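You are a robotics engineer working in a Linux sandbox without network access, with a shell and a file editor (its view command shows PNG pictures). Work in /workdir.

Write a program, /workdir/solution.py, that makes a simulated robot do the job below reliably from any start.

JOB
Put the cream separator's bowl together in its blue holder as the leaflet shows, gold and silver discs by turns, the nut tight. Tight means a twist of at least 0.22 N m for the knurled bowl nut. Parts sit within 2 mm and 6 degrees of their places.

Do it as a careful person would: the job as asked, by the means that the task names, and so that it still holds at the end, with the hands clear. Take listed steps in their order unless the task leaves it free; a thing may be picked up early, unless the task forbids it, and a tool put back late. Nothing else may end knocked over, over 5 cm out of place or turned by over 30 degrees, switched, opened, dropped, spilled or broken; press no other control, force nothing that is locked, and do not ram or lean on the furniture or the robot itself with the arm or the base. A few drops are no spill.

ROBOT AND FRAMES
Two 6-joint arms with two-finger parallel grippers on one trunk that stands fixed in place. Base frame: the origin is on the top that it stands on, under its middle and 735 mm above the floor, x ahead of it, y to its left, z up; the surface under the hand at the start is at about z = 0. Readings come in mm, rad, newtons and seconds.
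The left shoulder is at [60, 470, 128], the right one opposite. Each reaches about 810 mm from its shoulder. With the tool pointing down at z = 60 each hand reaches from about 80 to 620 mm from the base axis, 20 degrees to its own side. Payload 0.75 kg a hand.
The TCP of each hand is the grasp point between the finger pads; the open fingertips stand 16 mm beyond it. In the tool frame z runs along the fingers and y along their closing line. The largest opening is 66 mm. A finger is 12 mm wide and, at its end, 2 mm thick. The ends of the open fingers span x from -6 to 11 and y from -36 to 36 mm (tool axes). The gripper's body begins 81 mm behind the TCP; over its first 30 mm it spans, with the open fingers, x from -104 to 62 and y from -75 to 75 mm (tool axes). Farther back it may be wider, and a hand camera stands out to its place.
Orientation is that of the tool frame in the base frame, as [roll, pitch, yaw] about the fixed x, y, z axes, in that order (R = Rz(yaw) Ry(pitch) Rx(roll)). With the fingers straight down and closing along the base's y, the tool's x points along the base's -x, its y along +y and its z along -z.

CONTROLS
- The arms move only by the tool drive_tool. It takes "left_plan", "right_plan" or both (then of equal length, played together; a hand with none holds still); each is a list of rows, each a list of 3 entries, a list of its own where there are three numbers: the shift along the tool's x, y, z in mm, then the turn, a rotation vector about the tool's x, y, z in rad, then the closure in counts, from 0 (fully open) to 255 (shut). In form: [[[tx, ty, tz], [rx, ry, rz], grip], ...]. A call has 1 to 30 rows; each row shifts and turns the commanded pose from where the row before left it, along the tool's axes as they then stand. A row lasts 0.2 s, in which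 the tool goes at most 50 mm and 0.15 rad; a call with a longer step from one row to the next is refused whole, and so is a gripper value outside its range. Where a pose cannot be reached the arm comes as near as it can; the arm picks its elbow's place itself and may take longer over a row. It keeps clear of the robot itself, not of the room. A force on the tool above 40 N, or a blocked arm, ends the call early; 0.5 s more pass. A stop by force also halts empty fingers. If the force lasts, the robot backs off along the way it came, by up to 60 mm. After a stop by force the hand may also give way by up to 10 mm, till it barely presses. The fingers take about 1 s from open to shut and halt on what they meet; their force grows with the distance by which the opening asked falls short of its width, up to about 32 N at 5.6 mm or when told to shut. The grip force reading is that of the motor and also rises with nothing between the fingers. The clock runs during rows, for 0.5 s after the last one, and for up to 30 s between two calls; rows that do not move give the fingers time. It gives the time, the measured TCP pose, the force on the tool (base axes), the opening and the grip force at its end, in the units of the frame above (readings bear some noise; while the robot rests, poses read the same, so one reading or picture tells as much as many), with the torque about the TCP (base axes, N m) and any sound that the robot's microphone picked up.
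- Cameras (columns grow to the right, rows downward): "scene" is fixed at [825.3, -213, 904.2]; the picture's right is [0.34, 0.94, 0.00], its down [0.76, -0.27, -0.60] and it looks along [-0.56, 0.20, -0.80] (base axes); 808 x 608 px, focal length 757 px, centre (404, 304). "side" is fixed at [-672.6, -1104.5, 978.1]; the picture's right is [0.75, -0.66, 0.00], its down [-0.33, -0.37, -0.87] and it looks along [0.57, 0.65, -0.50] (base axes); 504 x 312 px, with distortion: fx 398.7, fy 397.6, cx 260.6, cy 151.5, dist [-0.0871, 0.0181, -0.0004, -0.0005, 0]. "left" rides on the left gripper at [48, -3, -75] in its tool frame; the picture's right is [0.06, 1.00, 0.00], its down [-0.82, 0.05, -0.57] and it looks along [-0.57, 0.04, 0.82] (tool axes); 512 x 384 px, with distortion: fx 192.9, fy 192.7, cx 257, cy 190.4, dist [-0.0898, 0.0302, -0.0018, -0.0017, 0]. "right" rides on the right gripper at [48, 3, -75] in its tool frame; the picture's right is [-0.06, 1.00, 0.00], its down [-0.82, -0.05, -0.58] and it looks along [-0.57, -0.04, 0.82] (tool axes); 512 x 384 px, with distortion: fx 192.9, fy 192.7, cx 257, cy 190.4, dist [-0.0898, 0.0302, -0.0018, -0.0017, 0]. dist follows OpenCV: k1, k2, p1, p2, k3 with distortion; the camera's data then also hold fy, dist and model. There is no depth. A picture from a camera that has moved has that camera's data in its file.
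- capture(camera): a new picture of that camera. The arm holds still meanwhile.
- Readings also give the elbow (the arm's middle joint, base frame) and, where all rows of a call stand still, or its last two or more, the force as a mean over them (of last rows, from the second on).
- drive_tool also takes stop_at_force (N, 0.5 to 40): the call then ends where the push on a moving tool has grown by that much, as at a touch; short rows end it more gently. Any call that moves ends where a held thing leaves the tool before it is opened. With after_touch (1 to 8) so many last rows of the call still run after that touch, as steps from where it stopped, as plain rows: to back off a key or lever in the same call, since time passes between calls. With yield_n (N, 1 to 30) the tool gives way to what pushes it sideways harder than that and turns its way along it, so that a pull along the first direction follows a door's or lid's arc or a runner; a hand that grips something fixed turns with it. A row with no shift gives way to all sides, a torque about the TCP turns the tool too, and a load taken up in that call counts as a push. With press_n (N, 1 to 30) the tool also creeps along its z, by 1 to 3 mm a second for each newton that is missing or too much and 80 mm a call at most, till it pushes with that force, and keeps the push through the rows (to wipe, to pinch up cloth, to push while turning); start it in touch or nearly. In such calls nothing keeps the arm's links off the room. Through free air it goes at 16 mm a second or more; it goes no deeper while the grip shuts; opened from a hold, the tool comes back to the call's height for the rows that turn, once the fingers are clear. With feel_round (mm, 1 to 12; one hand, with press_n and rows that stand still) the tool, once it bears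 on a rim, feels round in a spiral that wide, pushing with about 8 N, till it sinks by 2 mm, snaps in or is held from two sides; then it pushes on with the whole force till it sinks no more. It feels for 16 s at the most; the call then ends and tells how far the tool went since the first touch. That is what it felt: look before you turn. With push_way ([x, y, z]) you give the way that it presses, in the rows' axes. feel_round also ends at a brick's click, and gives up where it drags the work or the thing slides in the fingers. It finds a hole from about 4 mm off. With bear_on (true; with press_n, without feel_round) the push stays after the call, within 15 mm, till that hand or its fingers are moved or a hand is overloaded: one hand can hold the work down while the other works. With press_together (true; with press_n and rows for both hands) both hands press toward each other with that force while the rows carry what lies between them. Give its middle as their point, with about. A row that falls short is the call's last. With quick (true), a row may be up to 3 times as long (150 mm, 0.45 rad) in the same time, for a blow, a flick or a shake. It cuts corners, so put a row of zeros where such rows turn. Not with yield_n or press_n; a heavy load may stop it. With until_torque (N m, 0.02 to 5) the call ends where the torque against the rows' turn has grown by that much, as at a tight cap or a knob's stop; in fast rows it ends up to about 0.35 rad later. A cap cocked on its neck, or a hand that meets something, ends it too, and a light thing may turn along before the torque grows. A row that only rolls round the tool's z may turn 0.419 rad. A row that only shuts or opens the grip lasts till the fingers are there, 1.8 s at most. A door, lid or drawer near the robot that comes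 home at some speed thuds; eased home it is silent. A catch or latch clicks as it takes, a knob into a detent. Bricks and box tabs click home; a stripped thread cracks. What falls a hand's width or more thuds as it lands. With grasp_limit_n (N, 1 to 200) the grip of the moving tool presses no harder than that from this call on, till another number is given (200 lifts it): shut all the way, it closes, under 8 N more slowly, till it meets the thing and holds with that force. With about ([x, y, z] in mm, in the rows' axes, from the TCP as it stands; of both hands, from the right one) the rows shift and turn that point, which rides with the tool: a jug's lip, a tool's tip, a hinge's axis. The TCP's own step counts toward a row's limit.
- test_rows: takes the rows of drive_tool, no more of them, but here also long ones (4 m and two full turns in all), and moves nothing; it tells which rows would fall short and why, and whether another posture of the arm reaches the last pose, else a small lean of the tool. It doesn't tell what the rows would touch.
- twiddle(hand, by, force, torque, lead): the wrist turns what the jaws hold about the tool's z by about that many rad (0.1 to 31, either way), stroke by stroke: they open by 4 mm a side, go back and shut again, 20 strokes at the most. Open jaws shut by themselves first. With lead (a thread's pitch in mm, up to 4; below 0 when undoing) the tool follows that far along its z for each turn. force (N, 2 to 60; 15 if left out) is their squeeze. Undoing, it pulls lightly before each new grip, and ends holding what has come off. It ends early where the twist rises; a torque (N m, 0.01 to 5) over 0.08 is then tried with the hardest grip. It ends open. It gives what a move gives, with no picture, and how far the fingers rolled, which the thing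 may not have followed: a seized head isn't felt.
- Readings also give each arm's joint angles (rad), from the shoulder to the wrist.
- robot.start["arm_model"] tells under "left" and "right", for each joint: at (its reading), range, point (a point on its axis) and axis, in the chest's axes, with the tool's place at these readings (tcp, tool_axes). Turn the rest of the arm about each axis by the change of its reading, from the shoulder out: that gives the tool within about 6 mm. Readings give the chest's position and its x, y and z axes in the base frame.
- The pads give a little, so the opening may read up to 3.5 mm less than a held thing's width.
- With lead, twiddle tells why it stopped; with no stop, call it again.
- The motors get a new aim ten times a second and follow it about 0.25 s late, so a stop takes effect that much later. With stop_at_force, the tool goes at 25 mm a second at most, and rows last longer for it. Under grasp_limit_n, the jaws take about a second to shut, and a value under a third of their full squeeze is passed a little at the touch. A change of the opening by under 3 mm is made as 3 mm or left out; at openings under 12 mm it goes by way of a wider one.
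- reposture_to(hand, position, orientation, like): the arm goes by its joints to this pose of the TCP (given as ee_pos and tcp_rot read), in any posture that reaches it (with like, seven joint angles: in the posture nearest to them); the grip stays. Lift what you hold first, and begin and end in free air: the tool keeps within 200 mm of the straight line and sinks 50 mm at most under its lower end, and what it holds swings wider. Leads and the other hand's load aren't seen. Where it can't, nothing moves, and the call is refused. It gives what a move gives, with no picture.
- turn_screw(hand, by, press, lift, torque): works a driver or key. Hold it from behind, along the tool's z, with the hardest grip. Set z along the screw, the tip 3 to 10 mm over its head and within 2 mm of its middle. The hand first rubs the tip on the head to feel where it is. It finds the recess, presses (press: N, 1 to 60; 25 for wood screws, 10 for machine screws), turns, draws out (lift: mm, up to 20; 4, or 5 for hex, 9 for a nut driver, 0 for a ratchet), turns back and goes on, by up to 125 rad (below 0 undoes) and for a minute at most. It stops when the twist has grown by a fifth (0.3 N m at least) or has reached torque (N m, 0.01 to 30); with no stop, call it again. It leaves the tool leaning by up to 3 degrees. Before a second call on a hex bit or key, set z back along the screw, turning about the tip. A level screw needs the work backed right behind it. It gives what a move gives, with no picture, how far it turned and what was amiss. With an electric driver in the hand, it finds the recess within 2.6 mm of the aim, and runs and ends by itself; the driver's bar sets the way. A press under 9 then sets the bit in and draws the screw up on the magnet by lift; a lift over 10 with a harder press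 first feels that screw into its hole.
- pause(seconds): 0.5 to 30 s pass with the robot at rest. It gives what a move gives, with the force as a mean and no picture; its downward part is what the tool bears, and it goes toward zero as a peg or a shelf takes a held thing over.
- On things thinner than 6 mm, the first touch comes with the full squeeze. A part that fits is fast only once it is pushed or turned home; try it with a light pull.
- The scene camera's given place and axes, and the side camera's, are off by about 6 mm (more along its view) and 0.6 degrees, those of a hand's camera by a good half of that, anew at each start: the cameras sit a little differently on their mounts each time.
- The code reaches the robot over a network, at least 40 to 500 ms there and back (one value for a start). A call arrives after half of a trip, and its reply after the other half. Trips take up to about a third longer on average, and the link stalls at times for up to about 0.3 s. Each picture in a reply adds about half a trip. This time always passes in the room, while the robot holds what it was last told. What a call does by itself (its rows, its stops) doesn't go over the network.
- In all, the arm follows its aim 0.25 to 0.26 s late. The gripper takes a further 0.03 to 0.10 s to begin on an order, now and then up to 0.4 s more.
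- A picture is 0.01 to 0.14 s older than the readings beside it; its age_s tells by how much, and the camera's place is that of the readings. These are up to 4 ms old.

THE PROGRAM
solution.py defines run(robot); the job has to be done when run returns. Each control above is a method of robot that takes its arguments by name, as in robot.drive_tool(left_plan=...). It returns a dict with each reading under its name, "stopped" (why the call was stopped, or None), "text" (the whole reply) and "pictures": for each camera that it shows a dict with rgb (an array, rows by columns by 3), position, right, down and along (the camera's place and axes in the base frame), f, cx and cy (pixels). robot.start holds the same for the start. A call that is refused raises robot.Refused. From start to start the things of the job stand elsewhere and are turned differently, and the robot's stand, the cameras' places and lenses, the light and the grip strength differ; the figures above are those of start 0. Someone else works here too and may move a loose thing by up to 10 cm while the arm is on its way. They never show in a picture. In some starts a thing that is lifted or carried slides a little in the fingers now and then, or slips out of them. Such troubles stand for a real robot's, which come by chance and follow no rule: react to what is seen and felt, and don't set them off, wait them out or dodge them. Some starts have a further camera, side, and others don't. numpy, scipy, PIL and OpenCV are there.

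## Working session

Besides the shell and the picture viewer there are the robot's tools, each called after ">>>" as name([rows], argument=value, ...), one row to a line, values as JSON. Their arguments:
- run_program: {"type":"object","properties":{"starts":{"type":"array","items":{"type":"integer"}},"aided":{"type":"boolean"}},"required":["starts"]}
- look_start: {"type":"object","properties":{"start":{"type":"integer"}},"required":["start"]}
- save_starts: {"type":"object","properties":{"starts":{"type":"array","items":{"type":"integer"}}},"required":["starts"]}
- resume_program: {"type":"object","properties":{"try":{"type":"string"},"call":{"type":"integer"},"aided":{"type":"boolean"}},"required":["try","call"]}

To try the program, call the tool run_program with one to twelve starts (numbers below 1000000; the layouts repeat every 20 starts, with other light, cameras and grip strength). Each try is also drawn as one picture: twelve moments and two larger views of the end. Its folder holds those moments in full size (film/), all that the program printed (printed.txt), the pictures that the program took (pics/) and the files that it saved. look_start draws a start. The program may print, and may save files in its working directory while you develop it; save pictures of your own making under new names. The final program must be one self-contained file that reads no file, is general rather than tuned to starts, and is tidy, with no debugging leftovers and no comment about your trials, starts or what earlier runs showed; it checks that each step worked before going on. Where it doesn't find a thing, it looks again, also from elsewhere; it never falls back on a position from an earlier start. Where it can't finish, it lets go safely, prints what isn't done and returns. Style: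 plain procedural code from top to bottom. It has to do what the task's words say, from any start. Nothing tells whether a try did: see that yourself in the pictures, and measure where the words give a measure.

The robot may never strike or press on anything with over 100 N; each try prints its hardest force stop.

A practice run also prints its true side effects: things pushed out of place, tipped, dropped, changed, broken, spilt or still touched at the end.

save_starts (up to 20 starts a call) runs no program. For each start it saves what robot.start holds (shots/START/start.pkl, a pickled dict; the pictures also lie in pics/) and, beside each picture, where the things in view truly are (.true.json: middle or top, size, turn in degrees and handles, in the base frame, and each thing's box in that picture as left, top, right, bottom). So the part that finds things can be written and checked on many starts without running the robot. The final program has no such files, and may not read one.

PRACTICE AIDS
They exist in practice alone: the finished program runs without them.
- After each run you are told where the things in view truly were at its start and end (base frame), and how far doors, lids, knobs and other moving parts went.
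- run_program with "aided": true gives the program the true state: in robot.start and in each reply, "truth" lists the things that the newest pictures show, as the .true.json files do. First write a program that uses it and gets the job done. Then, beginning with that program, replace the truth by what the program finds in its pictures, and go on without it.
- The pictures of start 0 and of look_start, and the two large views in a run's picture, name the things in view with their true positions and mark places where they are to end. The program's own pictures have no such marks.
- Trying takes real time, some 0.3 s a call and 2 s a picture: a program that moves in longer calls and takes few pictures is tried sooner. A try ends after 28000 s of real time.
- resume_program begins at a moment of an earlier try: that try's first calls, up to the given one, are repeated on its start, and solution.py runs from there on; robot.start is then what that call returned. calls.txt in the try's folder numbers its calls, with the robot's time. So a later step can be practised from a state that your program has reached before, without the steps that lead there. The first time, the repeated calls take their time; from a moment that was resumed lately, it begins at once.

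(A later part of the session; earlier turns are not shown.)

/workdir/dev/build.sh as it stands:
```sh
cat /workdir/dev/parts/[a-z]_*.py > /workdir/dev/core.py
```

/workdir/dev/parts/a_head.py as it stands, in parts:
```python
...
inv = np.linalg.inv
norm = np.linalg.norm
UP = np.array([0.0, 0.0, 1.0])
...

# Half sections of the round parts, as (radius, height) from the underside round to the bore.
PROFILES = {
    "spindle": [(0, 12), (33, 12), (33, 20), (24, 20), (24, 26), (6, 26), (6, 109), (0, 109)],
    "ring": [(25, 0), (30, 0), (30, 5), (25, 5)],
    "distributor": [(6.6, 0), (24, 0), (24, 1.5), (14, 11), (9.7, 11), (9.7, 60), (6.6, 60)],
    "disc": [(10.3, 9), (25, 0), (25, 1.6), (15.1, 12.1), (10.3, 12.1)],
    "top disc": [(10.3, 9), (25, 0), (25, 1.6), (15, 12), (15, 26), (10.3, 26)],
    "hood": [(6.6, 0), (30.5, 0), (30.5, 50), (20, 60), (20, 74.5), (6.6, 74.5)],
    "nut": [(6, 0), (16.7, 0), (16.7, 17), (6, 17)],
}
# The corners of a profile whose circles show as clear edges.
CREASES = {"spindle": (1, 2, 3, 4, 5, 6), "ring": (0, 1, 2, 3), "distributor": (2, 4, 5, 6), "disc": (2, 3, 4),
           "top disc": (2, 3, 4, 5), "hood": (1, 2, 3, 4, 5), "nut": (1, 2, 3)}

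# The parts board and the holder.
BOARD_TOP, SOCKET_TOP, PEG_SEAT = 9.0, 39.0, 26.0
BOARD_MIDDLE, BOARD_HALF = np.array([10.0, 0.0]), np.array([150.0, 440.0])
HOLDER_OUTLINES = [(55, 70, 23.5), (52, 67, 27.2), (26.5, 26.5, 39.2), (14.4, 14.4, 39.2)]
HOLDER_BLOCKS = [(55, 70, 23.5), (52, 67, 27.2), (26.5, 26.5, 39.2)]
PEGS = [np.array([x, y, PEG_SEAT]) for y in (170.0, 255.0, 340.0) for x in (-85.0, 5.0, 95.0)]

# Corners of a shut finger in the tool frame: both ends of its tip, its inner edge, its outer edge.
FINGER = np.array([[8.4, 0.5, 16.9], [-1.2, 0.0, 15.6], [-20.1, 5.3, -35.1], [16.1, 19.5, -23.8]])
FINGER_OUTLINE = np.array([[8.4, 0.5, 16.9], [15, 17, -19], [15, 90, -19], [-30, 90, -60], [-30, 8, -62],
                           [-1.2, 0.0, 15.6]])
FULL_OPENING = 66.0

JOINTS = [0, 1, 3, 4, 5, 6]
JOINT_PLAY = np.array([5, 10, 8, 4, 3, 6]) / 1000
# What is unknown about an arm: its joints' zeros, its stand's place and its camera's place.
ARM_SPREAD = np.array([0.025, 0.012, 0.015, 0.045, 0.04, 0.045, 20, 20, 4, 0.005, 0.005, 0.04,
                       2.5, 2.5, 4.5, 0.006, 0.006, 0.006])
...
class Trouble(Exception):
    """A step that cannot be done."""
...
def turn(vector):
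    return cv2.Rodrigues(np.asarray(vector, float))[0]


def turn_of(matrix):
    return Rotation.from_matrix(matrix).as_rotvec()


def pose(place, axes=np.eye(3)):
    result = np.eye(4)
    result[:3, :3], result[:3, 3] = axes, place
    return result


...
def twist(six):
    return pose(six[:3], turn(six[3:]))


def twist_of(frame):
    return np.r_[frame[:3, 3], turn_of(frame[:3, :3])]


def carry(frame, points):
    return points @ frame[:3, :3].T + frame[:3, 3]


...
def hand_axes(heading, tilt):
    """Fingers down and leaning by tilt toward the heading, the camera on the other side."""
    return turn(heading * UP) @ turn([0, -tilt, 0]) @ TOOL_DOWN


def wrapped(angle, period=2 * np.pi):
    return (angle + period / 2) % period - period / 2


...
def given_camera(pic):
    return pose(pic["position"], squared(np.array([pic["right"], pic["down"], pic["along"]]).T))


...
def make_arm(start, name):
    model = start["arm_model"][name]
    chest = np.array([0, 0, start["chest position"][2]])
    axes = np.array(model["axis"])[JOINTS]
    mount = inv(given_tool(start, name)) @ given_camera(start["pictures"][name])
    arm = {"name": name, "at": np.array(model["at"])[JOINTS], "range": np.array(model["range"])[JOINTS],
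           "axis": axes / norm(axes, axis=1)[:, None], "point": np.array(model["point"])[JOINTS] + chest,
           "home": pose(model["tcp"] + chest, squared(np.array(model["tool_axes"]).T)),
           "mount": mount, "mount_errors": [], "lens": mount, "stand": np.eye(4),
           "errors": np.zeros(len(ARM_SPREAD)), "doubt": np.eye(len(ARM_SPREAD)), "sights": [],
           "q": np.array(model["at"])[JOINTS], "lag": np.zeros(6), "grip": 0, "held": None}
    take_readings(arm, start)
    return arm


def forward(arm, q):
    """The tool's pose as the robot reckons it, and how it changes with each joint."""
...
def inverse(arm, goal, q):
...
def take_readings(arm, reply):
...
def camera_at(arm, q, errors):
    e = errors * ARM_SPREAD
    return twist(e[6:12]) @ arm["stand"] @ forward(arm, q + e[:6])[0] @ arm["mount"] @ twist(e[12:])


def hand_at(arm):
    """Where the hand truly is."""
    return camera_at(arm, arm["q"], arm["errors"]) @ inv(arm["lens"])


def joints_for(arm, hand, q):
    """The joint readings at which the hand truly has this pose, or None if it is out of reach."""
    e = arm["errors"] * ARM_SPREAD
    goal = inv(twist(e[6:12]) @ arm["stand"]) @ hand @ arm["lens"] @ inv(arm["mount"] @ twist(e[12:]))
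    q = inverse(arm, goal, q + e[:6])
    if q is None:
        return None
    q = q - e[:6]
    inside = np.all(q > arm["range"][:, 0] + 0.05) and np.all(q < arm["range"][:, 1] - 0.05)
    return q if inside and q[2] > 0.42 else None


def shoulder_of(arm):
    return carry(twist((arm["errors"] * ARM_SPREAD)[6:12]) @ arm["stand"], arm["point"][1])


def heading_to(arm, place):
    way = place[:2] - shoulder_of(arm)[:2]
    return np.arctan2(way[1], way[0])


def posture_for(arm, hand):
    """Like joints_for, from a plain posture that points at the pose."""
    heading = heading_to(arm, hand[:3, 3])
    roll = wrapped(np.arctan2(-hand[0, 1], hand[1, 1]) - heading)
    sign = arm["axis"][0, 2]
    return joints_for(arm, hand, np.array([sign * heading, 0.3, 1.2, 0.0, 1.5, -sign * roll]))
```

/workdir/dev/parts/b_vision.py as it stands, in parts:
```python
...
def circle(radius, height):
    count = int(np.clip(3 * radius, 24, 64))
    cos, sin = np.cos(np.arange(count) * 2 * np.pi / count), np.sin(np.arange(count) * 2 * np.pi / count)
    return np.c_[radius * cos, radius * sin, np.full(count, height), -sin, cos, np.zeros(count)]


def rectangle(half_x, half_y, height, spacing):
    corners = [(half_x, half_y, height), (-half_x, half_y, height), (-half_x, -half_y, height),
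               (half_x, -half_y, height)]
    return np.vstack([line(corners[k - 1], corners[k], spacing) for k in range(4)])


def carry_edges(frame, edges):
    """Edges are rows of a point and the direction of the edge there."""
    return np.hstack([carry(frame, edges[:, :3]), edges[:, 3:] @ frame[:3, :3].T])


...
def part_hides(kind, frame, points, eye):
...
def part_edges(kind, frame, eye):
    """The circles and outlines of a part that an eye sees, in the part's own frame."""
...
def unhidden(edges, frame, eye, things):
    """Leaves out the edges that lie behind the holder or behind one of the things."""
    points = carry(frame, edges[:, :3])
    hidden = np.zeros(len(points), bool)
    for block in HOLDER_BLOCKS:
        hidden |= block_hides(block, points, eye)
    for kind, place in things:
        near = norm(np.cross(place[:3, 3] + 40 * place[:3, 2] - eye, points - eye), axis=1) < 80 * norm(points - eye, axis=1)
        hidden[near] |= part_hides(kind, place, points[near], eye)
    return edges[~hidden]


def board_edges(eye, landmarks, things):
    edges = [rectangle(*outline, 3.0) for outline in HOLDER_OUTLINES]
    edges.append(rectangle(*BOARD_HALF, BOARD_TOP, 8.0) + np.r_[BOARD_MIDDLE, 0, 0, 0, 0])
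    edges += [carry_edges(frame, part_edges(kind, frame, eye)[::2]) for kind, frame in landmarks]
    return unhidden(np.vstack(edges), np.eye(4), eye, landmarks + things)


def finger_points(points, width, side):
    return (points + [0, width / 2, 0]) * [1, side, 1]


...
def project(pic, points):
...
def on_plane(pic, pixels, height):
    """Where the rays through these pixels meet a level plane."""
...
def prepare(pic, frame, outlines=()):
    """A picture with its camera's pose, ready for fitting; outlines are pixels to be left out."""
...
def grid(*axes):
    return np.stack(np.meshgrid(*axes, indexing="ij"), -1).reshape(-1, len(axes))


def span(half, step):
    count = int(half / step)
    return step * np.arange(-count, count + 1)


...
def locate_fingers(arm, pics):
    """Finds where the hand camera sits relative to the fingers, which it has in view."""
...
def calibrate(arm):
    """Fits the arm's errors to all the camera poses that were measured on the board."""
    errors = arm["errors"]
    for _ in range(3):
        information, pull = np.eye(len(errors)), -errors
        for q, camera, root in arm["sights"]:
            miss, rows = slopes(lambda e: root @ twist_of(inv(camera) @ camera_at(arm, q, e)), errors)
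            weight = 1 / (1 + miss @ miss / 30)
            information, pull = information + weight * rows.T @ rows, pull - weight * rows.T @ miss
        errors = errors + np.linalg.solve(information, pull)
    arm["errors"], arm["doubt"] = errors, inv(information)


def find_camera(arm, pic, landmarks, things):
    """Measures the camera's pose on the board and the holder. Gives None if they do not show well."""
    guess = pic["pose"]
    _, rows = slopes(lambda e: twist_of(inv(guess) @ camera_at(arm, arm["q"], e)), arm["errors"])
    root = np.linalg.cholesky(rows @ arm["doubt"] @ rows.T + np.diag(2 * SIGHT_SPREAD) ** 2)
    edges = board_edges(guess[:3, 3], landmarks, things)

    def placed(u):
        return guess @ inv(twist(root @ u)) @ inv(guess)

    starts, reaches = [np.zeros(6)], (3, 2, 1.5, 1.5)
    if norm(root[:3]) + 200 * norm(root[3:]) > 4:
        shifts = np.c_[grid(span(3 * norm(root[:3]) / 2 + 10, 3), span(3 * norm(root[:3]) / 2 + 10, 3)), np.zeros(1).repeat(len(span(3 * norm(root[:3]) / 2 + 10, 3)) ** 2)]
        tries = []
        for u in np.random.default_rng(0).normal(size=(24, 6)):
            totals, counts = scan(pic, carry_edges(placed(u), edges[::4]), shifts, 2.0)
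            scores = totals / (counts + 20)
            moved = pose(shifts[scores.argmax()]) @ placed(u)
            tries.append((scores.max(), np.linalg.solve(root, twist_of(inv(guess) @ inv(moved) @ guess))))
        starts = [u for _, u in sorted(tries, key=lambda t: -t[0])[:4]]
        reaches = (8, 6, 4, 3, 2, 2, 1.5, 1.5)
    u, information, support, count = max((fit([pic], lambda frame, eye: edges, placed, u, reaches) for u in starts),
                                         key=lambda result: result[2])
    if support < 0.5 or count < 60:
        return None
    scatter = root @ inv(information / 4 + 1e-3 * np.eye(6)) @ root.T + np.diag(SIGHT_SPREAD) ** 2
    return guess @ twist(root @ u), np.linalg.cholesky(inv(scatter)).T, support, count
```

View /workdir/dev/v.png

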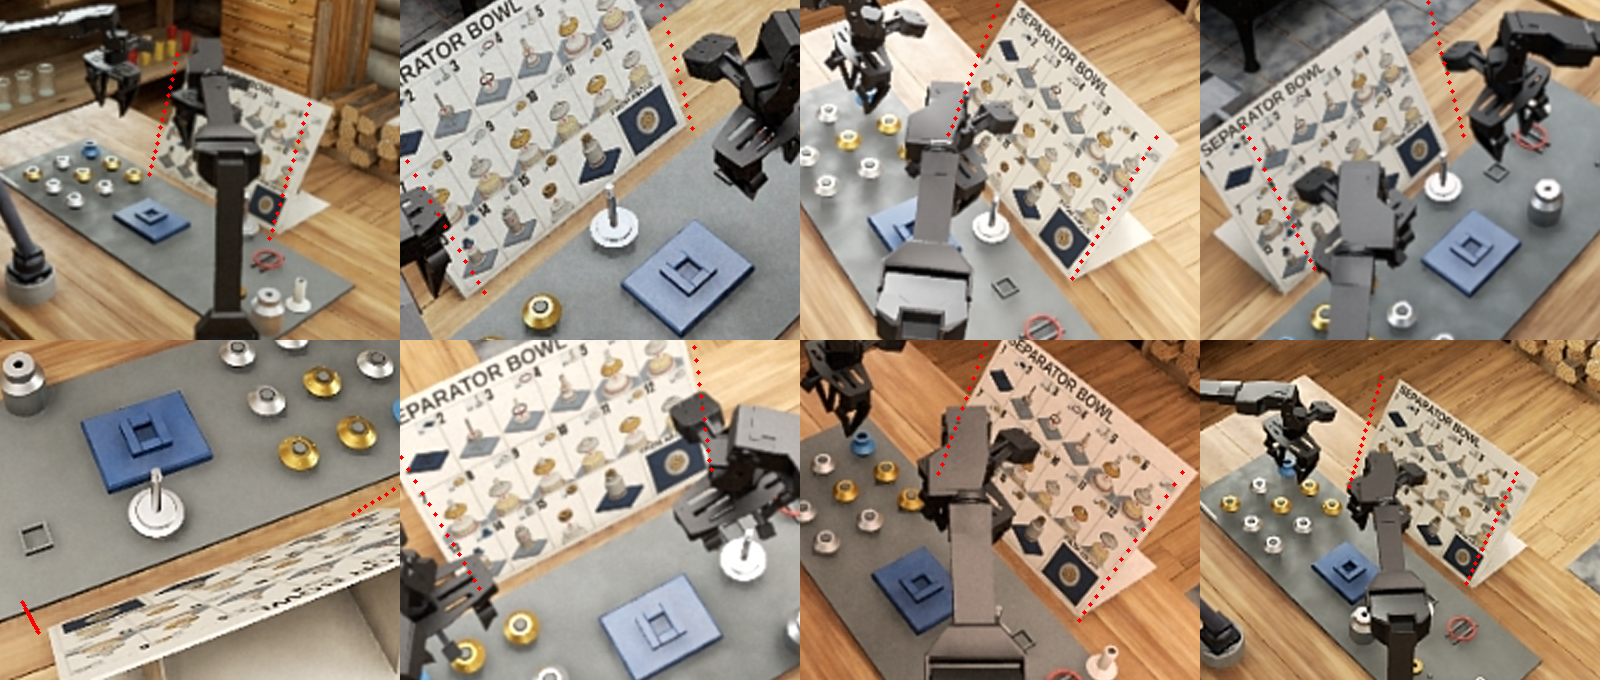

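```bash
cd /workdir/dev; python - <<'E'
import re
s=open('parts/a_head.py').read()
a=s.index('# Half sections');b=s.index('# Corners of a shut finger')
s=s[:a]+'''# Half sections of the round parts, as (radius, height) from the underside round to the bore.
PROFILES = {
    "spindle": [(0, 11), (32.9, 11), (32.9, 19.1), (24.6, 19.1), (24.6, 23.4), (22.5, 25.1), (5.8, 25.1),
                (5.8, 107.5), (5, 109.2), (0, 109.2)],
    "ring": [(25, 0.7), (30, 0.7), (30, 4.7), (25, 4.7)],
    "distributor": [(6.1, 0), (24.2, 0), (24.2, 3.8), (14, 13.2), (10, 13.2), (10, 58.6), (9.1, 60.4), (6.1, 60.4)],
    "disc": [(10.3, 9), (25, 0), (25, 1.6), (15.1, 12.1), (10.3, 12.1)],
    "top disc": [(10.2, 9), (25, 0), (25, 1.9), (14.9, 12), (14.9, 26.1), (10.2, 26.1)],
    "hood": [(6.1, 0), (30.5, 0), (30.5, 48.8), (20.1, 58.5), (20.1, 74.7), (6.1, 74.7)],
    "nut": [(5.8, 0), (10, 0), (10, 4), (16.4, 4), (16.4, 17.2), (5.8, 17.2)],
}
# The corners of a profile whose circles show as clear edges, and those by which a part is sought.
CREASES = {"spindle": (1, 2, 3, 4, 8), "ring": (1, 2, 3), "distributor": (2, 4, 6, 7), "disc": (2, 3, 4),
           "top disc": (2, 3, 4, 5), "hood": (1, 2, 3, 4, 5), "nut": (3, 4, 5)}
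MARKS = {"ring": (2, 3), "top disc": (2, 4, 5), "spindle": (2, 4), "hood": (4, 5), "disc": (2, 3, 4),
         "distributor": (6, 7), "nut": (4, 5)}

# The parts board, the holder on it, and the slope behind it where the leaflet stands.
BOARD_TOP, SOCKET_TOP = 9.0, 39.0
BOARD_MIDDLE, BOARD_HALF = np.array([10.0, 0.0]), np.array([150.0, 440.0])
HOLDER_OUTLINES = [(55, 70, 23.5), (52, 67, 27.2), (26.5, 26.5, 39.2), (14.4, 14.4, 39.2)]
HOLDER_BLOCKS = HOLDER_OUTLINES[:3]
LEAFLET_FOOT, LEAFLET_SLOPE = 190.0, 0.36

'''+s[b:]
s=s.replace('''FULL_OPENING = 66.0
''','''# Boxes round a shut finger and round the gripper's body, each by two opposite corners.
FINGER_BOXES = np.array([[[-6, 0, 6], [11, 5, 16.5]], [[-10, 0, -8], [13, 12, 6]], [[-18, 0, -26], [17, 22, -8]],
                         [[-30, 0, -81], [25, 42, -26]]])
BODY_BOXES = np.array([[[-104, -75, -111], [62, 75, -81]], [[-115, -80, -200], [70, 80, -111]],
                       [[35, -20, -81], [62, 20, -65]]])
FULL_OPENING = 66.0
''')
s=s.replace('''"mount": mount, "mount_errors": [], "lens": mount, "stand": np.eye(4),''','''"mount": mount, "mount_errors": [], "lens": mount, "stand": np.eye(4), "shift": np.eye(4),''')
s=s.replace('''    return camera_at(arm, arm["q"], arm["errors"]) @ inv(arm["lens"])''','''    return arm["shift"] @ camera_at(arm, arm["q"], arm["errors"]) @ inv(arm["lens"])''')
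s=s.replace('''    goal = inv(twist(e[6:12]) @ arm["stand"]) @ hand @ arm["lens"] @ inv(arm["mount"] @ twist(e[12:]))
    q = inverse(arm, goal, q + e[:6])''','''    camera = inv(arm["shift"] @ twist(e[6:12]) @ arm["stand"]) @ hand @ arm["lens"]
    q = inverse(arm, camera @ inv(arm["mount"] @ twist(e[12:])), q + e[:6])''')
s=s.replace('''def wrapped(''','''def heading_of(hand):
    return np.arctan2(-hand[0, 1], hand[1, 1])


def raised(frame, height):
    return pose(height * UP) @ frame


def wrapped(''')
s=s.replace('''    roll = wrapped(np.arctan2(-hand[0, 1], hand[1, 1]) - heading)''','''    roll = wrapped(heading_of(hand) - heading)''')
open('parts/a_head.py','w').write(s)

s=open('parts/b_vision.py').read()
s=s.replace('''    for kind, place in things:
        near = norm(np.cross(place[:3, 3] + 40 * place[:3, 2] - eye, points - eye), axis=1) < 80 * norm(points - eye, axis=1)
        hidden[near] |= part_hides(kind, place, points[near], eye)''','''    rays = (points - eye) / norm(points - eye, axis=1)[:, None]
    for kind, place in things:
        radius, height = np.max(PROFILES[kind], axis=0)
        near = norm(np.cross(carry(place, height / 2 * UP) - eye, rays), axis=1) < np.hypot(radius, height / 2)
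        if near.any():
            hidden[near] |= part_hides(kind, place, points[near], eye)''')
s=s.replace('''def board_edges(eye, landmarks, things):''','''def board_edges(eye, things):''')
s=s.replace('''    edges += [carry_edges(frame, part_edges(kind, frame, eye)[::2]) for kind, frame in landmarks]
    return unhidden(np.vstack(edges), np.eye(4), eye, landmarks + things)''','''    return unhidden(np.vstack(edges), np.eye(4), eye, things)''')
s=s.replace('def find_camera(arm, pic, landmarks, things):','def find_camera(arm, pic, things):').replace('board_edges(guess[:3, 3], landmarks, things)','board_edges(guess[:3, 3], things)')
a=s.index('        shifts = np.c_[grid(span(3 *');b=s.index('        tries = []')
s=s[:a]+'''        steps = span(1.5 * norm(root[:3]) + 10, 3)
        shifts = grid(steps, steps, [0.0])
'''+s[b:]
s=s.replace('''    errors = arm["errors"]
    for _ in range(3):''','''    errors = arm["errors"]
    for _ in range(3 if len(arm["sights"]) < 6 else 1):''')
open('parts/b_vision.py','w').write(s)
E
cat > parts/c_motion.py <<'E'


# ---------------------------------------------------------------- room for the hand

def skin(kind):
    corners = np.array(PROFILES[kind], float)
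    rims = np.vstack([np.linspace(a, b, 2 + int(norm(b - a) / 8)) for a, b in zip(corners, corners[1:])])
    return np.vstack([circle(radius, height)[::2, :3] for radius, height in rims])


def things_in(cell, without=None):
    return [(part["kind"], part["frame"]) for part in cell["parts"] if part is not without]


def obstacles(cell, without=None):
    points = [rectangle(*block, 6.0)[:, :3] for block in HOLDER_BLOCKS]
    return np.vstack(points + [carry(frame, skin(kind)) for kind, frame in things_in(cell, without)])


def hand_boxes(width):
    fingers = [np.sort(finger_points(FINGER_BOXES, width, side), axis=1) for side in (-1, 1)]
    return np.vstack(fingers + [BODY_BOXES])


def hand_corners(hand, width):
    return carry(hand, np.vstack([grid(*box.T) for box in hand_boxes(width)]))


def room_for(hand, width, points):
    """How far the hand at this pose is from the points and from the leaflet."""
    boxes, points = hand_boxes(width)[:, :, None], carry(inv(hand), points)
    gaps = np.maximum(np.maximum(boxes[:, 0] - points, points - boxes[:, 1]), 0)
    corners = hand_corners(hand, width)
    return min(norm(gaps, axis=2).min(), (LEAFLET_FOOT + LEAFLET_SLOPE * corners[:, 2] - corners[:, 0]).min())


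# ---------------------------------------------------------------- moving

def play(cell, arm, rows, **options):
    """Runs rows. Gives False if they were cut short."""
    for first in range(0, len(rows), 30):
        reply = cell["robot"].drive_tool(**{arm["name"] + "_plan": rows[first:first + 30]}, **options)
        take_readings(arm, reply)
        if reply["stopped"]:
            arm["lag"] = np.zeros(6)
            return False
    return True


def drive(cell, arm, path, pace, touching=False):
    """Moves through these joint angles, leading each joint by the play that its friction gives it."""
    lag, aims = arm["lag"], [arm["q"] + arm["lag"]]
    for before, after in zip([arm["q"]] + path, path):
        lag = np.where(np.abs(after - before) > JOINT_STILL, np.sign(after - before) * JOINT_PLAY, lag)
        aims.append(after + lag)
    frames = [forward(arm, q)[0] for q in aims]
    steps = np.array([twist_of(inv(a) @ b) for a, b in zip(frames, frames[1:])])
    lengths = np.r_[0, np.cumsum(np.maximum(norm(steps[:, :3], axis=1) / pace, norm(steps[:, 3:], axis=1) / 0.13))]
    count = int(np.ceil(lengths[-1] + min(2, lengths[-1]) + 1e-6))
    shares = np.minimum(np.minimum(np.arange(count, 0, -1), np.arange(1, count + 1)), 3)
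    marks = np.r_[0, np.cumsum(shares)] / shares.sum() * lengths[-1]
    frames = [forward(arm, q)[0] for q in np.array([np.interp(marks, lengths, q) for q in np.transpose(aims)]).T]
    steps = [twist_of(inv(a) @ b).tolist() for a, b in zip(frames, frames[1:])]
    rows = [[step[:3], step[3:], arm["grip"]] for step in steps + [[0.0] * 6]]
    if not play(cell, arm, rows):
        raise Trouble(f"the {arm['name']} hand was stopped")
    arm["lag"] = aims[-1] - arm["q"] if touching else np.clip(aims[-1] - arm["q"], -JOINT_PLAY, JOINT_PLAY)


def straight(arm, start, goal, q):
    """Joint angles along a straight line, the hand turning the way that its wrist allows."""
    rolls = [wrapped(heading_of(end) - heading_to(arm, end[:3, 3])) for end in (start, goal)]
    first, last = [heading_to(arm, end[:3, 3]) + roll for end, roll in zip((start, goal), rolls)]
    lean = turn(-first * UP) @ start[:3, :3]
    change = turn_of(lean.T @ turn(-last * UP) @ goal[:3, :3])
    count = 1 + int(max(norm(goal[:3, 3] - start[:3, 3]) / 8, abs(last - first) / 0.05, norm(change) / 0.05))
    path = []
    for t in np.arange(1, count + 1) / count:
        axes = turn((first + t * (last - first)) * UP) @ lean @ turn(t * change)
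        q = joints_for(arm, pose(start[:3, 3] + t * (goal[:3, 3] - start[:3, 3]), axes), q)
        if q is None:
            return None
        path.append(q)
    return path


def path_through(arm, frames):
    path = [arm["q"]]
    for start, goal in zip([hand_at(arm)] + frames, frames):
        piece = straight(arm, start, goal, path[-1])
        if piece is None:
            return None
        path += piece
    return path[1:]


def move(cell, arm, goal, pace=20.0, touching=False):
    path = path_through(arm, [goal])
    if path is None:
        raise Trouble(f"the {arm['name']} hand cannot reach its goal")
    drive(cell, arm, path, pace, touching)


def lowest_point(arm, hand):
    points = [hand_corners(hand, arm["width"])]
    if arm["held"]:
        points.append(carry(hand @ arm["held"]["in hand"], skin(arm["held"]["kind"])))
    return np.vstack(points)[:, 2].min()


def above(arm, hand):
    """The pose over this one from which the hand and its load pass over everything."""
    high = raised(hand, max(0, TRAVEL_HEIGHT - lowest_point(arm, hand)))
    inward = turn(heading_to(arm, hand[:3, 3]) * UP) @ [-1.0, 0, 0]
    for back in range(0, 120, 10):
        if posture_for(arm, raised(pose(back * inward) @ high, 3)) is not None:
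            return pose(back * inward) @ high
    return high


def travel(cell, arm, goal):
    """Up, across and down to the goal."""
    corners = [above(arm, hand_at(arm)), above(arm, goal), goal]
    path = path_through(arm, corners)
    if path is None:
        path = path_through(arm, [corners[0], above(arm, rest_pose(arm))] + corners[1:])
    if path is None:
        raise Trouble(f"the {arm['name']} hand has no way to its goal")
    drive(cell, arm, path, 28.0 if arm["held"] else 45.0)


def rest_pose(arm):
    shoulder = shoulder_of(arm)
    place = np.array([shoulder[0] + 230, shoulder[1] - np.sign(shoulder[1]) * 60, 220])
    return pose(place, hand_axes(heading_to(arm, place), 0.0))


def rest(cell, arm):
    if norm(hand_at(arm)[:3, 3] - rest_pose(arm)[:3, 3]) > 30:
        travel(cell, arm, rest_pose(arm))


def open_to(cell, arm, width):
    arm["grip"] = int(np.clip(round(255 * (1 - width / FULL_OPENING)), 0, 255))
    play(cell, arm, [[[0, 0, 0], [0, 0, 0], arm["grip"]]] * 2)
E
cat > parts/d_look.py <<'E'


# ---------------------------------------------------------------- looking

def view_of(arm, shot):
    """A hand camera's picture, with the camera where the arm's calibration puts it."""
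    tool = given_camera(shot) @ inv(arm["mount"])
    arm["mount_errors"].append(twist_of(inv(arm["read"]) @ tool))
    arm["q"] = inverse(arm, tool, arm["q"])
    outlines = [project(shot, carry(inv(arm["lens"]), finger_points(FINGER_OUTLINE, arm["width"], side)))
                for side in (-1, 1)]
    return prepare(shot, camera_at(arm, arm["q"], arm["errors"]), outlines)


def take_bearing(cell, arm, pic):
    """Corrects the picture's pose, and the arm's calibration, by the board and the holder in it."""
    if arm["held"]:
        arm["held"]["frame"] = pic["pose"] @ inv(arm["lens"]) @ arm["held"]["in hand"]
    found = find_camera(arm, pic, things_in(cell))
    arm["shift"] = np.eye(4)
    if found:
        pic["pose"] = found[0]
        if not arm["held"] and len(arm["sights"]) < 24:
            arm["sights"].append((arm["q"], found[0], found[1]))
            calibrate(arm)
        arm["shift"] = pic["pose"] @ inv(camera_at(arm, arm["q"], arm["errors"]))
    return found is not None


def capture(cell, arm):
    return cell["robot"].capture(camera=arm["name"])["pictures"][arm["name"]]


def look(cell, arm):
    pic = view_of(arm, capture(cell, arm))
    take_bearing(cell, arm, pic)
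    return dict(pic, q=arm["q"])


def blue_patches(shot):
    """The middles of blue patches that may be the holder, in the base frame, the largest first."""
    red, green, blue = np.moveaxis(cv2.GaussianBlur(shot["rgb"].astype(np.float32), (0, 0), 1.5) + 10, 2, 0)
    count, labels = cv2.connectedComponents(((blue > 1.3 * red) & (blue > 1.1 * green)).astype(np.uint8))
    patches = []
    for label in np.flatnonzero(np.bincount(labels.ravel(), minlength=count)[1:] > 300) + 1:
        points = on_plane(dict(shot, pose=given_camera(shot)), np.argwhere(labels == label)[:, ::-1], 25.0)
        middle, size, _ = cv2.minAreaRect(points[:, :2].astype(np.float32))
        if 50 < min(size) and max(size) < 220 and norm(middle) < 520:
            patches.append((size[0] * size[1], middle))
    return [np.r_[middle, 0] for _, middle in sorted(patches, reverse=True)]


def find_holder(cell, arm):
    """Ties the arm to the working frame. Gives False if the holder is not in view."""
    shot = capture(cell, arm)
    for middle in blue_patches(shot):
        arm["stand"] = pose(-middle)
        if take_bearing(cell, arm, view_of(arm, shot)):
            return True
    arm["stand"] = np.eye(4)
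    return False


def get_bearings(cell, arm):
    """Finds the fingers and the holder in the arm's camera."""
    locate_fingers(arm, [cell["robot"].start["pictures"][arm["name"]]])
    first, side = hand_at(arm), np.sign(arm["point"][1, 1])
    for back, roll in [(0, 0), (50, 0.5), (-40, 0.9), (20, -0.4)]:
        move(cell, arm, pose(first[:3, 3] - [back, 0, 0], hand_axes(-side * roll, 0.0)), 40.0)
        if find_holder(cell, arm):
            return
    raise Trouble(f"the holder was not found by the {arm['name']} camera")


def study_holder(cell, arm):
    """Looks at the holder from several sides, which calibrates the arm where it matters most."""
    heading, pics = heading_to(arm, np.zeros(3)), []
    for back, height, roll, tilt in [(60, 200, 0.0, 0.25), (50, 165, 0.7, 0.3), (110, 165, -0.1, 0.55),
                                     (40, 165, -0.7, 0.3)]:
        place = turn(heading * UP) @ [-back, 0, height]
        travel(cell, arm, within_reach(arm, pose(place, hand_axes(heading + roll, tilt))))
        pics.append(look(cell, arm))
    return pics


def survey(cell, arm, places):
    """Pictures of the arm's side of the board from these places: x, distance from the middle, heading."""
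    side, pics = np.sign(arm["point"][1, 1]), []
    for x, y, heading in places:
        travel(cell, arm, within_reach(arm, pose([x, side * y, 210], hand_axes(-side * heading, 0.0))))
        pics.append(look(cell, arm))
    return pics
E
python - <<'E'
s=open('/workdir/dev/parts/c_motion.py').read()
a=s.index('def above(');b=s.index('def travel(')
s=s[:a]+'''def within_reach(arm, hand):
    """The pose itself, or else the nearest one toward the shoulder that the arm reaches."""
    inward = turn(heading_to(arm, hand[:3, 3]) * UP) @ [-1.0, 0, 0]
    for back in range(0, 200, 10):
        if posture_for(arm, raised(pose(back * inward) @ hand, 4)) is not None:
            return pose(back * inward) @ hand
    return hand


def above(arm, hand):
    """The pose over this one from which the hand and its load pass over everything."""
    return within_reach(arm, raised(hand, max(0, TRAVEL_HEIGHT - lowest_point(arm, hand))))


'''+s[b:]
open('/workdir/dev/parts/c_motion.py','w').write(s)
s=open('/workdir/dev/parts/a_head.py').read()
s=s.replace('''JOINT_PLAY = np.array([5, 10, 8, 4, 3, 6]) / 1000
''','''# How far each joint trails its aim, and the least turn that is worth asking of it.
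JOINT_PLAY = np.array([5, 10, 8, 4, 3, 6]) / 1000
JOINT_STILL = np.array([0.3, 0.3, 0.4, 0.8, 0.8, 3]) / 1000
TRAVEL_HEIGHT = 150.0
''')
open('/workdir/dev/parts/a_head.py','w').write(s)
E
cat > wrap.py <<'E'
"""Development wrapper: records every call, silences stdout."""
import sys,pickle,time,traceback,copy
sys.path.insert(0,'/workdir/dev')
import numpy as np
np.set_printoptions(precision=2,suppress=True,linewidth=200)
def strip(r):
    r=dict(r)
    if r.get('pictures'): r['pictures']={c:{k:v for k,v in p.items() if k!='rgb'} for c,p in r['pictures'].items()}
    return r
class Rec:
    def __init__(s,robot): s._r=robot;s.start=robot.start;s.Refused=robot.Refused;s.log=[('start',{},strip(robot.start))]
    def __getattr__(s,name):
        f=getattr(s._r,name)
        def call(**kw):
            try: r=f(**kw)
            except s.Refused as e: s.log.append((name,kw,{'refused':str(e)}));print('REFUSED',e);raise
            s.log.append((name,kw,strip(r)))
            if r.get('stopped'):print('#%d STOPPED'%(len(s.log)-1),r['stopped'])
            if name!='capture':
                for line in r['text'].split('\n'):
                    if 'sound' in line.lower() or 'heard' in line.lower():print('#%d'%(len(s.log)-1),line)
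            return r
        return call
def main(robot,body):
    out=sys.stdout;sys.stdout=open('out.txt','w',buffering=1);rec=Rec(robot);t=time.process_time();msg=None
    try: msg=body(rec)
    except Exception: traceback.print_exc(file=sys.stdout);msg='EXC '+traceback.format_exc().split('\n')[-2]
    pickle.dump(rec.log,open('log.pkl','wb'));sys.stdout.close();sys.stdout=out
    print(msg,'calls',len(rec.log),'cpu %.0f'%(time.process_time()-t))
E
cat > /workdir/solution.py <<'E'
import sys; sys.path.insert(0,'/workdir/dev')
import wrap,pickle
from core import *
def body(robot):
    cell={'robot':robot,'parts':[],'arms':[make_arm(robot.start,n) for n in('left','right')]}
    for arm in cell['arms']: get_bearings(cell,arm);print(arm['name'],arm['stand'][:3,3])
    left,right=cell['arms'];rest(cell,right);out={}
    for arm in cell['arms']:
        pics=study_holder(cell,arm)+survey(cell,arm,[(130,240,0.2),(10,270,0),(-100,240,-0.1)]);rest(cell,arm)
        print(arm['name'],len(arm['sights']),arm['errors']*ARM_SPREAD*np.r_[[1000]*6,1,1,1,[1000]*3,1,1,1,[1000]*3],twist_of(inv(arm['mount'])@arm['lens'])[:3])
        for p in pics:
            c=camera_at(arm,p['q'],arm['errors']);print(twist_of(inv(c)@p['pose'])*[1,1,1,200,200,200]);p['pose']=c;del p['tones'],p['maps']
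        out[arm['name']]=pics
    pickle.dump(out,open('pics.pkl','wb'))
    # settling trial
    for arm in cell['arms']:
        rng=np.random.default_rng(1);h=heading_to(arm,np.zeros(3))
        for k in range(2):
            goal=pose([0,0,170],hand_axes(h,0.4));travel(cell,arm,raised(goal,20))
            for dz in(10,5,0,0,0,0):
                g=raised(goal,dz);q0=arm['q'];move(cell,arm,g,8.);M=hand_at(arm);R=turn(h*UP);qg=joints_for(arm,g,arm['q'])
                print('settle',arm['name'],dz,(M[:3,3]-g[:3,3])@R,'ask',1000*(qg-q0),'got',1000*(arm['q']-q0))
            travel(cell,arm,raised(pose([-60,np.sign(arm['point'][1,1])*100,0])@goal,0))
        rest(cell,arm)
    return 'ok'
def run(robot): wrap.main(robot,body)
E
sh build.sh; python -c "import core"
```

```text
(no output)
```

>>> run_program(starts=[6,7], aided=true)

```text
start 6: the program ran to its end; ended at 115 s after 69 calls; force stops 0; side effects: none; picture: runs/006_start6/film.png
truly, at the start (base frame, mm): bowl spindle middle [452.0, -60.0, 64.0], turned 40.0 degrees; sealing ring middle [415.0, -260.0, 22.0], turned -90.0 degrees; milk distributor middle [510.0, -370.0, 36.0], turned -65.0 degrees; pipped disc middle [340.0, 270.0, 32.0], turned -90.0 degrees; plain disc middle [250.0, 185.0, 32.0], turned -90.0 degrees; pipped disc middle [250.0, 355.0, 32.0], turned -90.0 degrees; plain disc middle [340.0, 185.0, 32.0], turned -90.0 degrees; pipped disc middle [430.0, 270.0, 32.0], turned -90.0 degrees; plain disc middle [340.0, 355.0, 32.0], turned -90.0 degrees; pipped disc middle [430.0, 185.0, 32.0], turned -90.0 degrees; plain disc middle [250.0, 270.0, 32.0], turned -90.0 degrees; necked top disc middle [430.0, 355.0, 39.0], turned -90.0 degrees; bowl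 hood middle [276.0, -241.0, 46.0], turned 12.0 degrees; knurled bowl nut middle [302.0, -327.0, 18.0], turned -46.0 degrees; separator bowl holder middle [335.0, 15.0, 24.0], turned -90.0 degrees; separator parts board middle [345.0, 15.0, 20.0], turned -90.0 degrees
truly, at the end (base frame, mm): bowl spindle middle [452.0, -60.0, 64.0], turned 40.0 degrees; sealing ring middle [415.0, -260.0, 22.0], turned -90.0 degrees; milk distributor middle [510.0, -370.0, 36.0], turned -65.0 degrees; pipped disc middle [340.0, 270.0, 32.0], turned -90.0 degrees; plain disc middle [250.0, 185.0, 32.0], turned -90.0 degrees; pipped disc middle [250.0, 355.0, 32.0], turned -90.0 degrees; plain disc middle [340.0, 185.0, 32.0], turned -90.0 degrees; pipped disc middle [430.0, 270.0, 32.0], turned -90.0 degrees; plain disc middle [340.0, 355.0, 32.0], turned -90.0 degrees; pipped disc middle [430.0, 185.0, 32.0], turned -90.0 degrees; plain disc middle [250.0, 270.0, 32.0], turned -90.0 degrees; necked top disc middle [430.0, 355.0, 39.0], turned -90.0 degrees; bowl hood middle [276.0, -241.0, 46.0], turned 12.0 degrees; knurled bowl nut middle [302.0, -327.0, 18.0], turned -46.0 degrees; separator parts board middle [345.0, 15.0, 20.0], turned -90.0 degrees; separator bowl holder middle [335.0, 15.0, 24.0], turned -90.0 degrees
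ok calls 70 cpu 5

start 7: the program ran to its end; ended at 106 s after 69 calls; force stops 0; side effects: none; picture: runs/006_start7/film.png
truly, at the start (base frame, mm): bowl spindle middle [415.0, -255.0, 64.0], turned -90.0 degrees; sealing ring middle [415.0, -360.0, 22.0], turned -90.0 degrees; milk distributor middle [317.0, -309.0, 39.0], turned 143.0 degrees; pipped disc middle [340.0, 170.0, 32.0], turned -90.0 degrees; plain disc middle [250.0, 85.0, 32.0], turned -90.0 degrees; pipped disc middle [250.0, 255.0, 32.0], turned -90.0 degrees; plain disc middle [340.0, 85.0, 32.0], turned -90.0 degrees; pipped disc middle [430.0, 170.0, 32.0], turned -90.0 degrees; plain disc middle [340.0, 255.0, 32.0], turned -90.0 degrees; pipped disc middle [430.0, 85.0, 32.0], turned -90.0 degrees; plain disc middle [250.0, 170.0, 32.0], turned -90.0 degrees; necked top disc middle [430.0, 255.0, 39.0], turned -90.0 degrees; bowl hood middle [175.0, -241.0, 43.0], turned -26.0 degrees; knurled bowl nut middle [289.0, -430.0, 18.0], turned -64.0 degrees; separator bowl holder middle [335.0, -85.0, 24.0], turned -90.0 degrees; separator parts board middle [345.0, -85.0, 20.0], turned -90.0 degrees
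truly, at the end (base frame, mm): bowl spindle middle [415.0, -255.0, 64.0], turned -90.0 degrees; sealing ring middle [415.0, -360.0, 22.0], turned -90.0 degrees; milk distributor middle [317.0, -309.0, 39.0], turned 143.0 degrees; pipped disc middle [340.0, 170.0, 32.0], turned -90.0 degrees; plain disc middle [250.0, 85.0, 32.0], turned -90.0 degrees; pipped disc middle [250.0, 255.0, 32.0], turned -90.0 degrees; plain disc middle [340.0, 85.0, 32.0], turned -90.0 degrees; pipped disc middle [430.0, 170.0, 32.0], turned -90.0 degrees; plain disc middle [340.0, 255.0, 32.0], turned -90.0 degrees; pipped disc middle [430.0, 85.0, 32.0], turned -90.0 degrees; plain disc middle [250.0, 170.0, 32.0], turned -90.0 degrees; necked top disc middle [430.0, 255.0, 39.0], turned -90.0 degrees; bowl hood middle [175.0, -241.0, 43.0], turned -26.0 degrees; knurled bowl nut middle [289.0, -430.0, 18.0], turned -64.0 degrees; separator bowl holder middle [335.0, -85.0, 24.0], turned -90.0 degrees; separator parts board middle [345.0, -85.0, 20.0], turned -90.0 degrees
ok calls 70 cpu 5
```

```bash
cd /workdir/runs; cat 006_start6/out.txt; grep -v settle 006_start7/out.txt; grep settle 006_start7/out.txt | cut -c1-45
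```

```text
left [-336.69  -14.7    -0.  ]
right [-323.87  -11.52   -0.  ]
left 8 [-3.31 -0.66  1.14  4.75 17.93  4.36  5.43  0.08 -0.03  2.42 -0.28 -1.51  0.36 -1.72 -3.04 -8.2  -0.43 -0.54] [ 0.31 -0.43 -3.42]
[-0.08  0.08 -0.25 -0.04  0.17 -0.06]
[-0.11  0.29  0.27  0.28  0.01  0.06]
[-0.11  0.13 -0.2   0.01  0.02 -0.23]
[ 0.07 -0.4   0.21 -0.18  0.06 -0.05]
[ 0.28 -0.01 -0.2  -0.13 -0.28  0.09]
[-0.17  0.2   0.1   0.06 -0.06  0.26]
[ 0.03  0.19 -0.05  0.18  0.17 -0.16]
right 8 [ 15.85   0.61  -6.17 -56.75 -23.29  28.08 -20.26  -1.5   -0.71  -1.61   8.7    3.4   -0.64  -0.4   -1.02  -0.57   0.94   1.49] [-0.77  0.1  -2.52]
[ 0.2  -0.17 -0.08 -0.13 -0.07 -0.  ]
[-0.2   0.18 -0.11  0.03  0.32 -0.17]
[-0.82  0.38  0.28  0.4   0.5   0.45]
[ 0.1  -0.27  0.03 -0.17 -0.06 -0.01]
[-0.07  0.17 -0.15  0.02 -0.05 -0.23]
[ 0.06  0.12  0.33 -0.03 -0.02 -0.26]
[ 0.39 -0.23 -0.21  0.01 -0.23  0.38]
settle left 10 [3.76 0.02 4.34] ask [ -0.33  -7.19  41.42   9.06 -43.93  -5.4 ] got [  0.24   0.28  17.46   7.27 -34.85 -10.94]
settle left 5 [-0.15 -0.96 -6.9 ] ask [ -0.57  -5.65  37.95   1.77 -24.89   5.59] got [ -0.05   0.88  49.45   5.71 -36.28  -0.91]
settle left 0 [-1.45  1.78 -4.9 ] ask [-0.51 -4.45  2.1  -3.96 -4.3   6.54] got [ -3.57  -2.53  13.69  -4.9  -10.19   2.96]
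settle left 0 [-2.06  0.15 -3.08] ask [  3.06  -1.92 -11.59   0.94   5.89   3.58] got [ 1.69 -0.51 -6.36  4.21 10.95 10.35]
settle left 0 [-0.73  0.8  -0.42] ask [ 1.37 -1.41 -5.23 -3.26 -5.06 -6.77] got [ 0.57 -2.18 -3.33 -5.41 -3.57 -9.53]
settle left 0 [ 1.76 -0.53  1.13] ask [ 0.8   0.77 -1.9   2.14 -1.49  2.76] got [  1.58  -1.13   0.43   2.82 -14.27   0.14]
settle left 10 [ 1.47 -0.06 -1.11] ask [ -0.06  11.69  11.39  -0.19 -25.74   1.61] got [ -0.69  21.65  -1.74   2.05 -15.89  -0.6 ]
settle left 5 [ 2.31 -0.17  0.06] ask [  0.63  -8.13  27.12  -2.26 -25.66   2.26] got [  2.6   -0.08  14.73  -7.22 -21.61   8.81]
settle left 0 [-0.15 -0.36 -3.51] ask [ -1.96  -5.96  26.     4.94 -19.75  -6.5 ] got [ -1.51  -2.61  31.75   5.67 -25.17  -4.98]
settle left 0 [-1.67  0.41 -1.8 ] ask [-0.44 -3.35 -5.76 -0.73  5.42 -1.52] got [-1.27 -4.29  0.01 -0.56  7.27 -0.92]
settle left 0 [ 0.36 -1.69 -0.34] ask [ 0.83  0.93 -5.76 -0.17 -1.84 -0.6 ] got [ 3.32 -0.32 -1.59  1.99 -9.1  -2.49]
settle left 0 [0.22 1.39 1.27] ask [-2.48  1.24 -4.15 -2.17  7.25  1.9 ] got [-5.45  0.01 -5.91 -1.12  7.84 -6.27]
settle right 10 [ 0.23  0.98 -8.69] ask [ -2.37 -14.26  40.98   5.72 -46.32  -3.43] got [ -0.47  -2.47  47.7    4.9  -51.92  -8.25]
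settle right 5 [-0.04  1.7  -1.73] ask [ -1.97 -10.87   8.49   0.8  -10.53   4.88] got [  0.08 -11.67  15.94   3.79 -18.64   7.93]
settle right 0 [-0.64 -1.13 -1.08] ask [-2.13  2.02  7.28 -3.02 -7.85 -3.  ] got [ -3.02  -1.18  16.39  -6.57 -15.24   0.28]
settle right 0 [-0.32  0.21 -1.48] ask [ 0.89  3.18 -9.09  3.57  7.38 -3.28] got [ -0.01   4.49  -7.05   7.49   7.05 -10.42]
settle right 0 [ 0.4  -0.76  0.61] ask [ 0.91 -1.29 -2.07 -3.95  0.35  7.15] got [ 0.18 -2.13 -1.93 -5.92 -2.13  3.59]
settle right 0 [-0.72 -0.08  0.38] ask [ 0.73  0.83 -0.12  1.97  2.47  3.57] got [ 1.32  0.37 -1.55 -0.24  7.85  8.18]
settle right 10 [1.96 0.28 0.55] ask [ -2.39  10.06  13.56  -4.27 -24.17  -4.37] got [ -2.75  16.88   1.07  -1.62 -19.71  -5.68]
settle right 5 [-1.04 -0.2  -4.88] ask [  0.29  -5.9   27.7   -2.68 -20.59   1.36] got [ -0.08  -1.22  33.7   -2.85 -20.52   0.13]
settle right 0 [-0.84 -0.51 -0.87] ask [  0.29  -3.45   8.73   0.15 -16.03   1.29] got [-0.42 -0.41  4.47 -0.47 -6.14  1.41]
settle right 0 [ 0.32 -1.36 -2.48] ask [ 0.71 -3.05  4.26  0.62 -9.89 -0.12] got [  0.11  -0.72   8.64  -5.21 -16.03   1.69]
settle right 0 [-0.7   0.66 -1.48] ask [ 0.6  -2.33 -4.39  5.82  6.14 -1.8 ] got [ 0.62 -0.72 -3.47  9.41  9.22 -0.31]
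settle right 0 [ 0.57 -0.07  0.6 ] ask [-0.02 -1.61 -0.92 -3.59 -3.09 -1.5 ] got [ 0.06 -1.88 -1.63 -4.21 -5.45 -1.17]
left [-295.49   65.79   -0.  ]
right [-341.41  100.01   -0.  ]
left 8 [ 15.79   7.57  -3.47 -26.82  21.55   3.85 -31.55  20.71   0.85   4.05  -4.18   6.9   -2.65  -0.18  -0.42  -1.94  -8.23  -4.99] [-2.77  1.16 -0.56]
[-0.25  0.42 -0.05  0.    0.31  0.06]
[0.06 0.3  0.07 0.29 0.06 0.  ]
[-0.22 -0.02  0.06  0.01  0.08 -0.17]
[-0.15 -0.31  0.16  0.01  0.11  0.  ]
[ 0.05 -0.19 -0.22 -0.19 -0.14  0.05]
[ 0.01  0.12 -0.03 -0.09 -0.08  0.14]
[ 0.15  0.1  -0.03  0.04  0.06 -0.16]
right 8 [-12.71  -1.46  -2.28  45.72   1.44   5.53   6.25 -18.     1.19   0.87   5.09  -3.24  -0.03  -2.22  -1.83  -2.63  -1.53  -0.94] [-0.75 -1.71 -2.92]
[ 0.45 -0.4   0.01 -0.33 -0.15 -0.02]
[-0.16 -0.25 -0.15 -0.19  0.08 -0.2 ]
[-0.44  0.46 -0.01  0.23  0.4   0.42]
[ 0.16 -0.14  0.2  -0.06 -0.16 -0.19]
[ 0.07 -0.06 -0.24 -0.06  0.14 -0.22]
[-0.07  0.02  0.09 -0.11  0.01  0.03]
[ 0.32 -0.16 -0.21  0.12 -0.42  0.24]
settle left 10 [-0.21 -4.71 -6.49] ask [ -7.4
settle left 5 [ 0.08 -0.09 -1.37] ask [ -7.07
settle left 0 [0.82 0.4  0.49] ask [ -0.19 -1
settle left 0 [-2.84  0.45  3.55] ask [ 0.46 
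settle left 0 [0.8  0.18 5.15] ask [ 0.54 12.
settle left 0 [0.14 0.87 0.33] ask [  0.54  1
settle left 10 [-0.14 -0.34 -4.8 ] ask [ -1.3
settle left 5 [ 0.52  0.33 -2.7 ] ask [  1.5 
settle left 0 [ 0.02  0.81 -0.17] ask [  2.11
settle left 0 [-1.82 -0.39  2.04] ask [ -0.78
settle left 0 [-0.93 -0.16  2.12] ask [-0.69 
settle left 0 [ 0.82  0.41 -0.9 ] ask [-0.18 
settle right 10 [0.09 0.18 0.58] ask [ -1.03 
settle right 5 [-0.26  0.07 -1.42] ask [ -0.2
settle right 0 [ 0.57 -1.25 -2.48] ask [  0.1
settle right 0 [ 1.48 -0.23 -0.34] ask [ 0.21
settle right 0 [ 0.64 -0.63  0.37] ask [-0.12
settle right 0 [0.79 1.36 2.05] ask [ 0.6   1
settle right 10 [ 0.5  -0.1   0.17] ask [  2.
settle right 5 [ 0.63  0.66 -0.94] ask [ -0.0
settle right 0 [ 0.75  0.84 -0.11] ask [-2.64
settle right 0 [ 0.71 -0.06 -1.67] ask [-1.29
settle right 0 [-0.5  -0.15  1.19] ask [-2.22
settle right 0 [ 1.37 -0.27  1.88] ask [ 0.74
```

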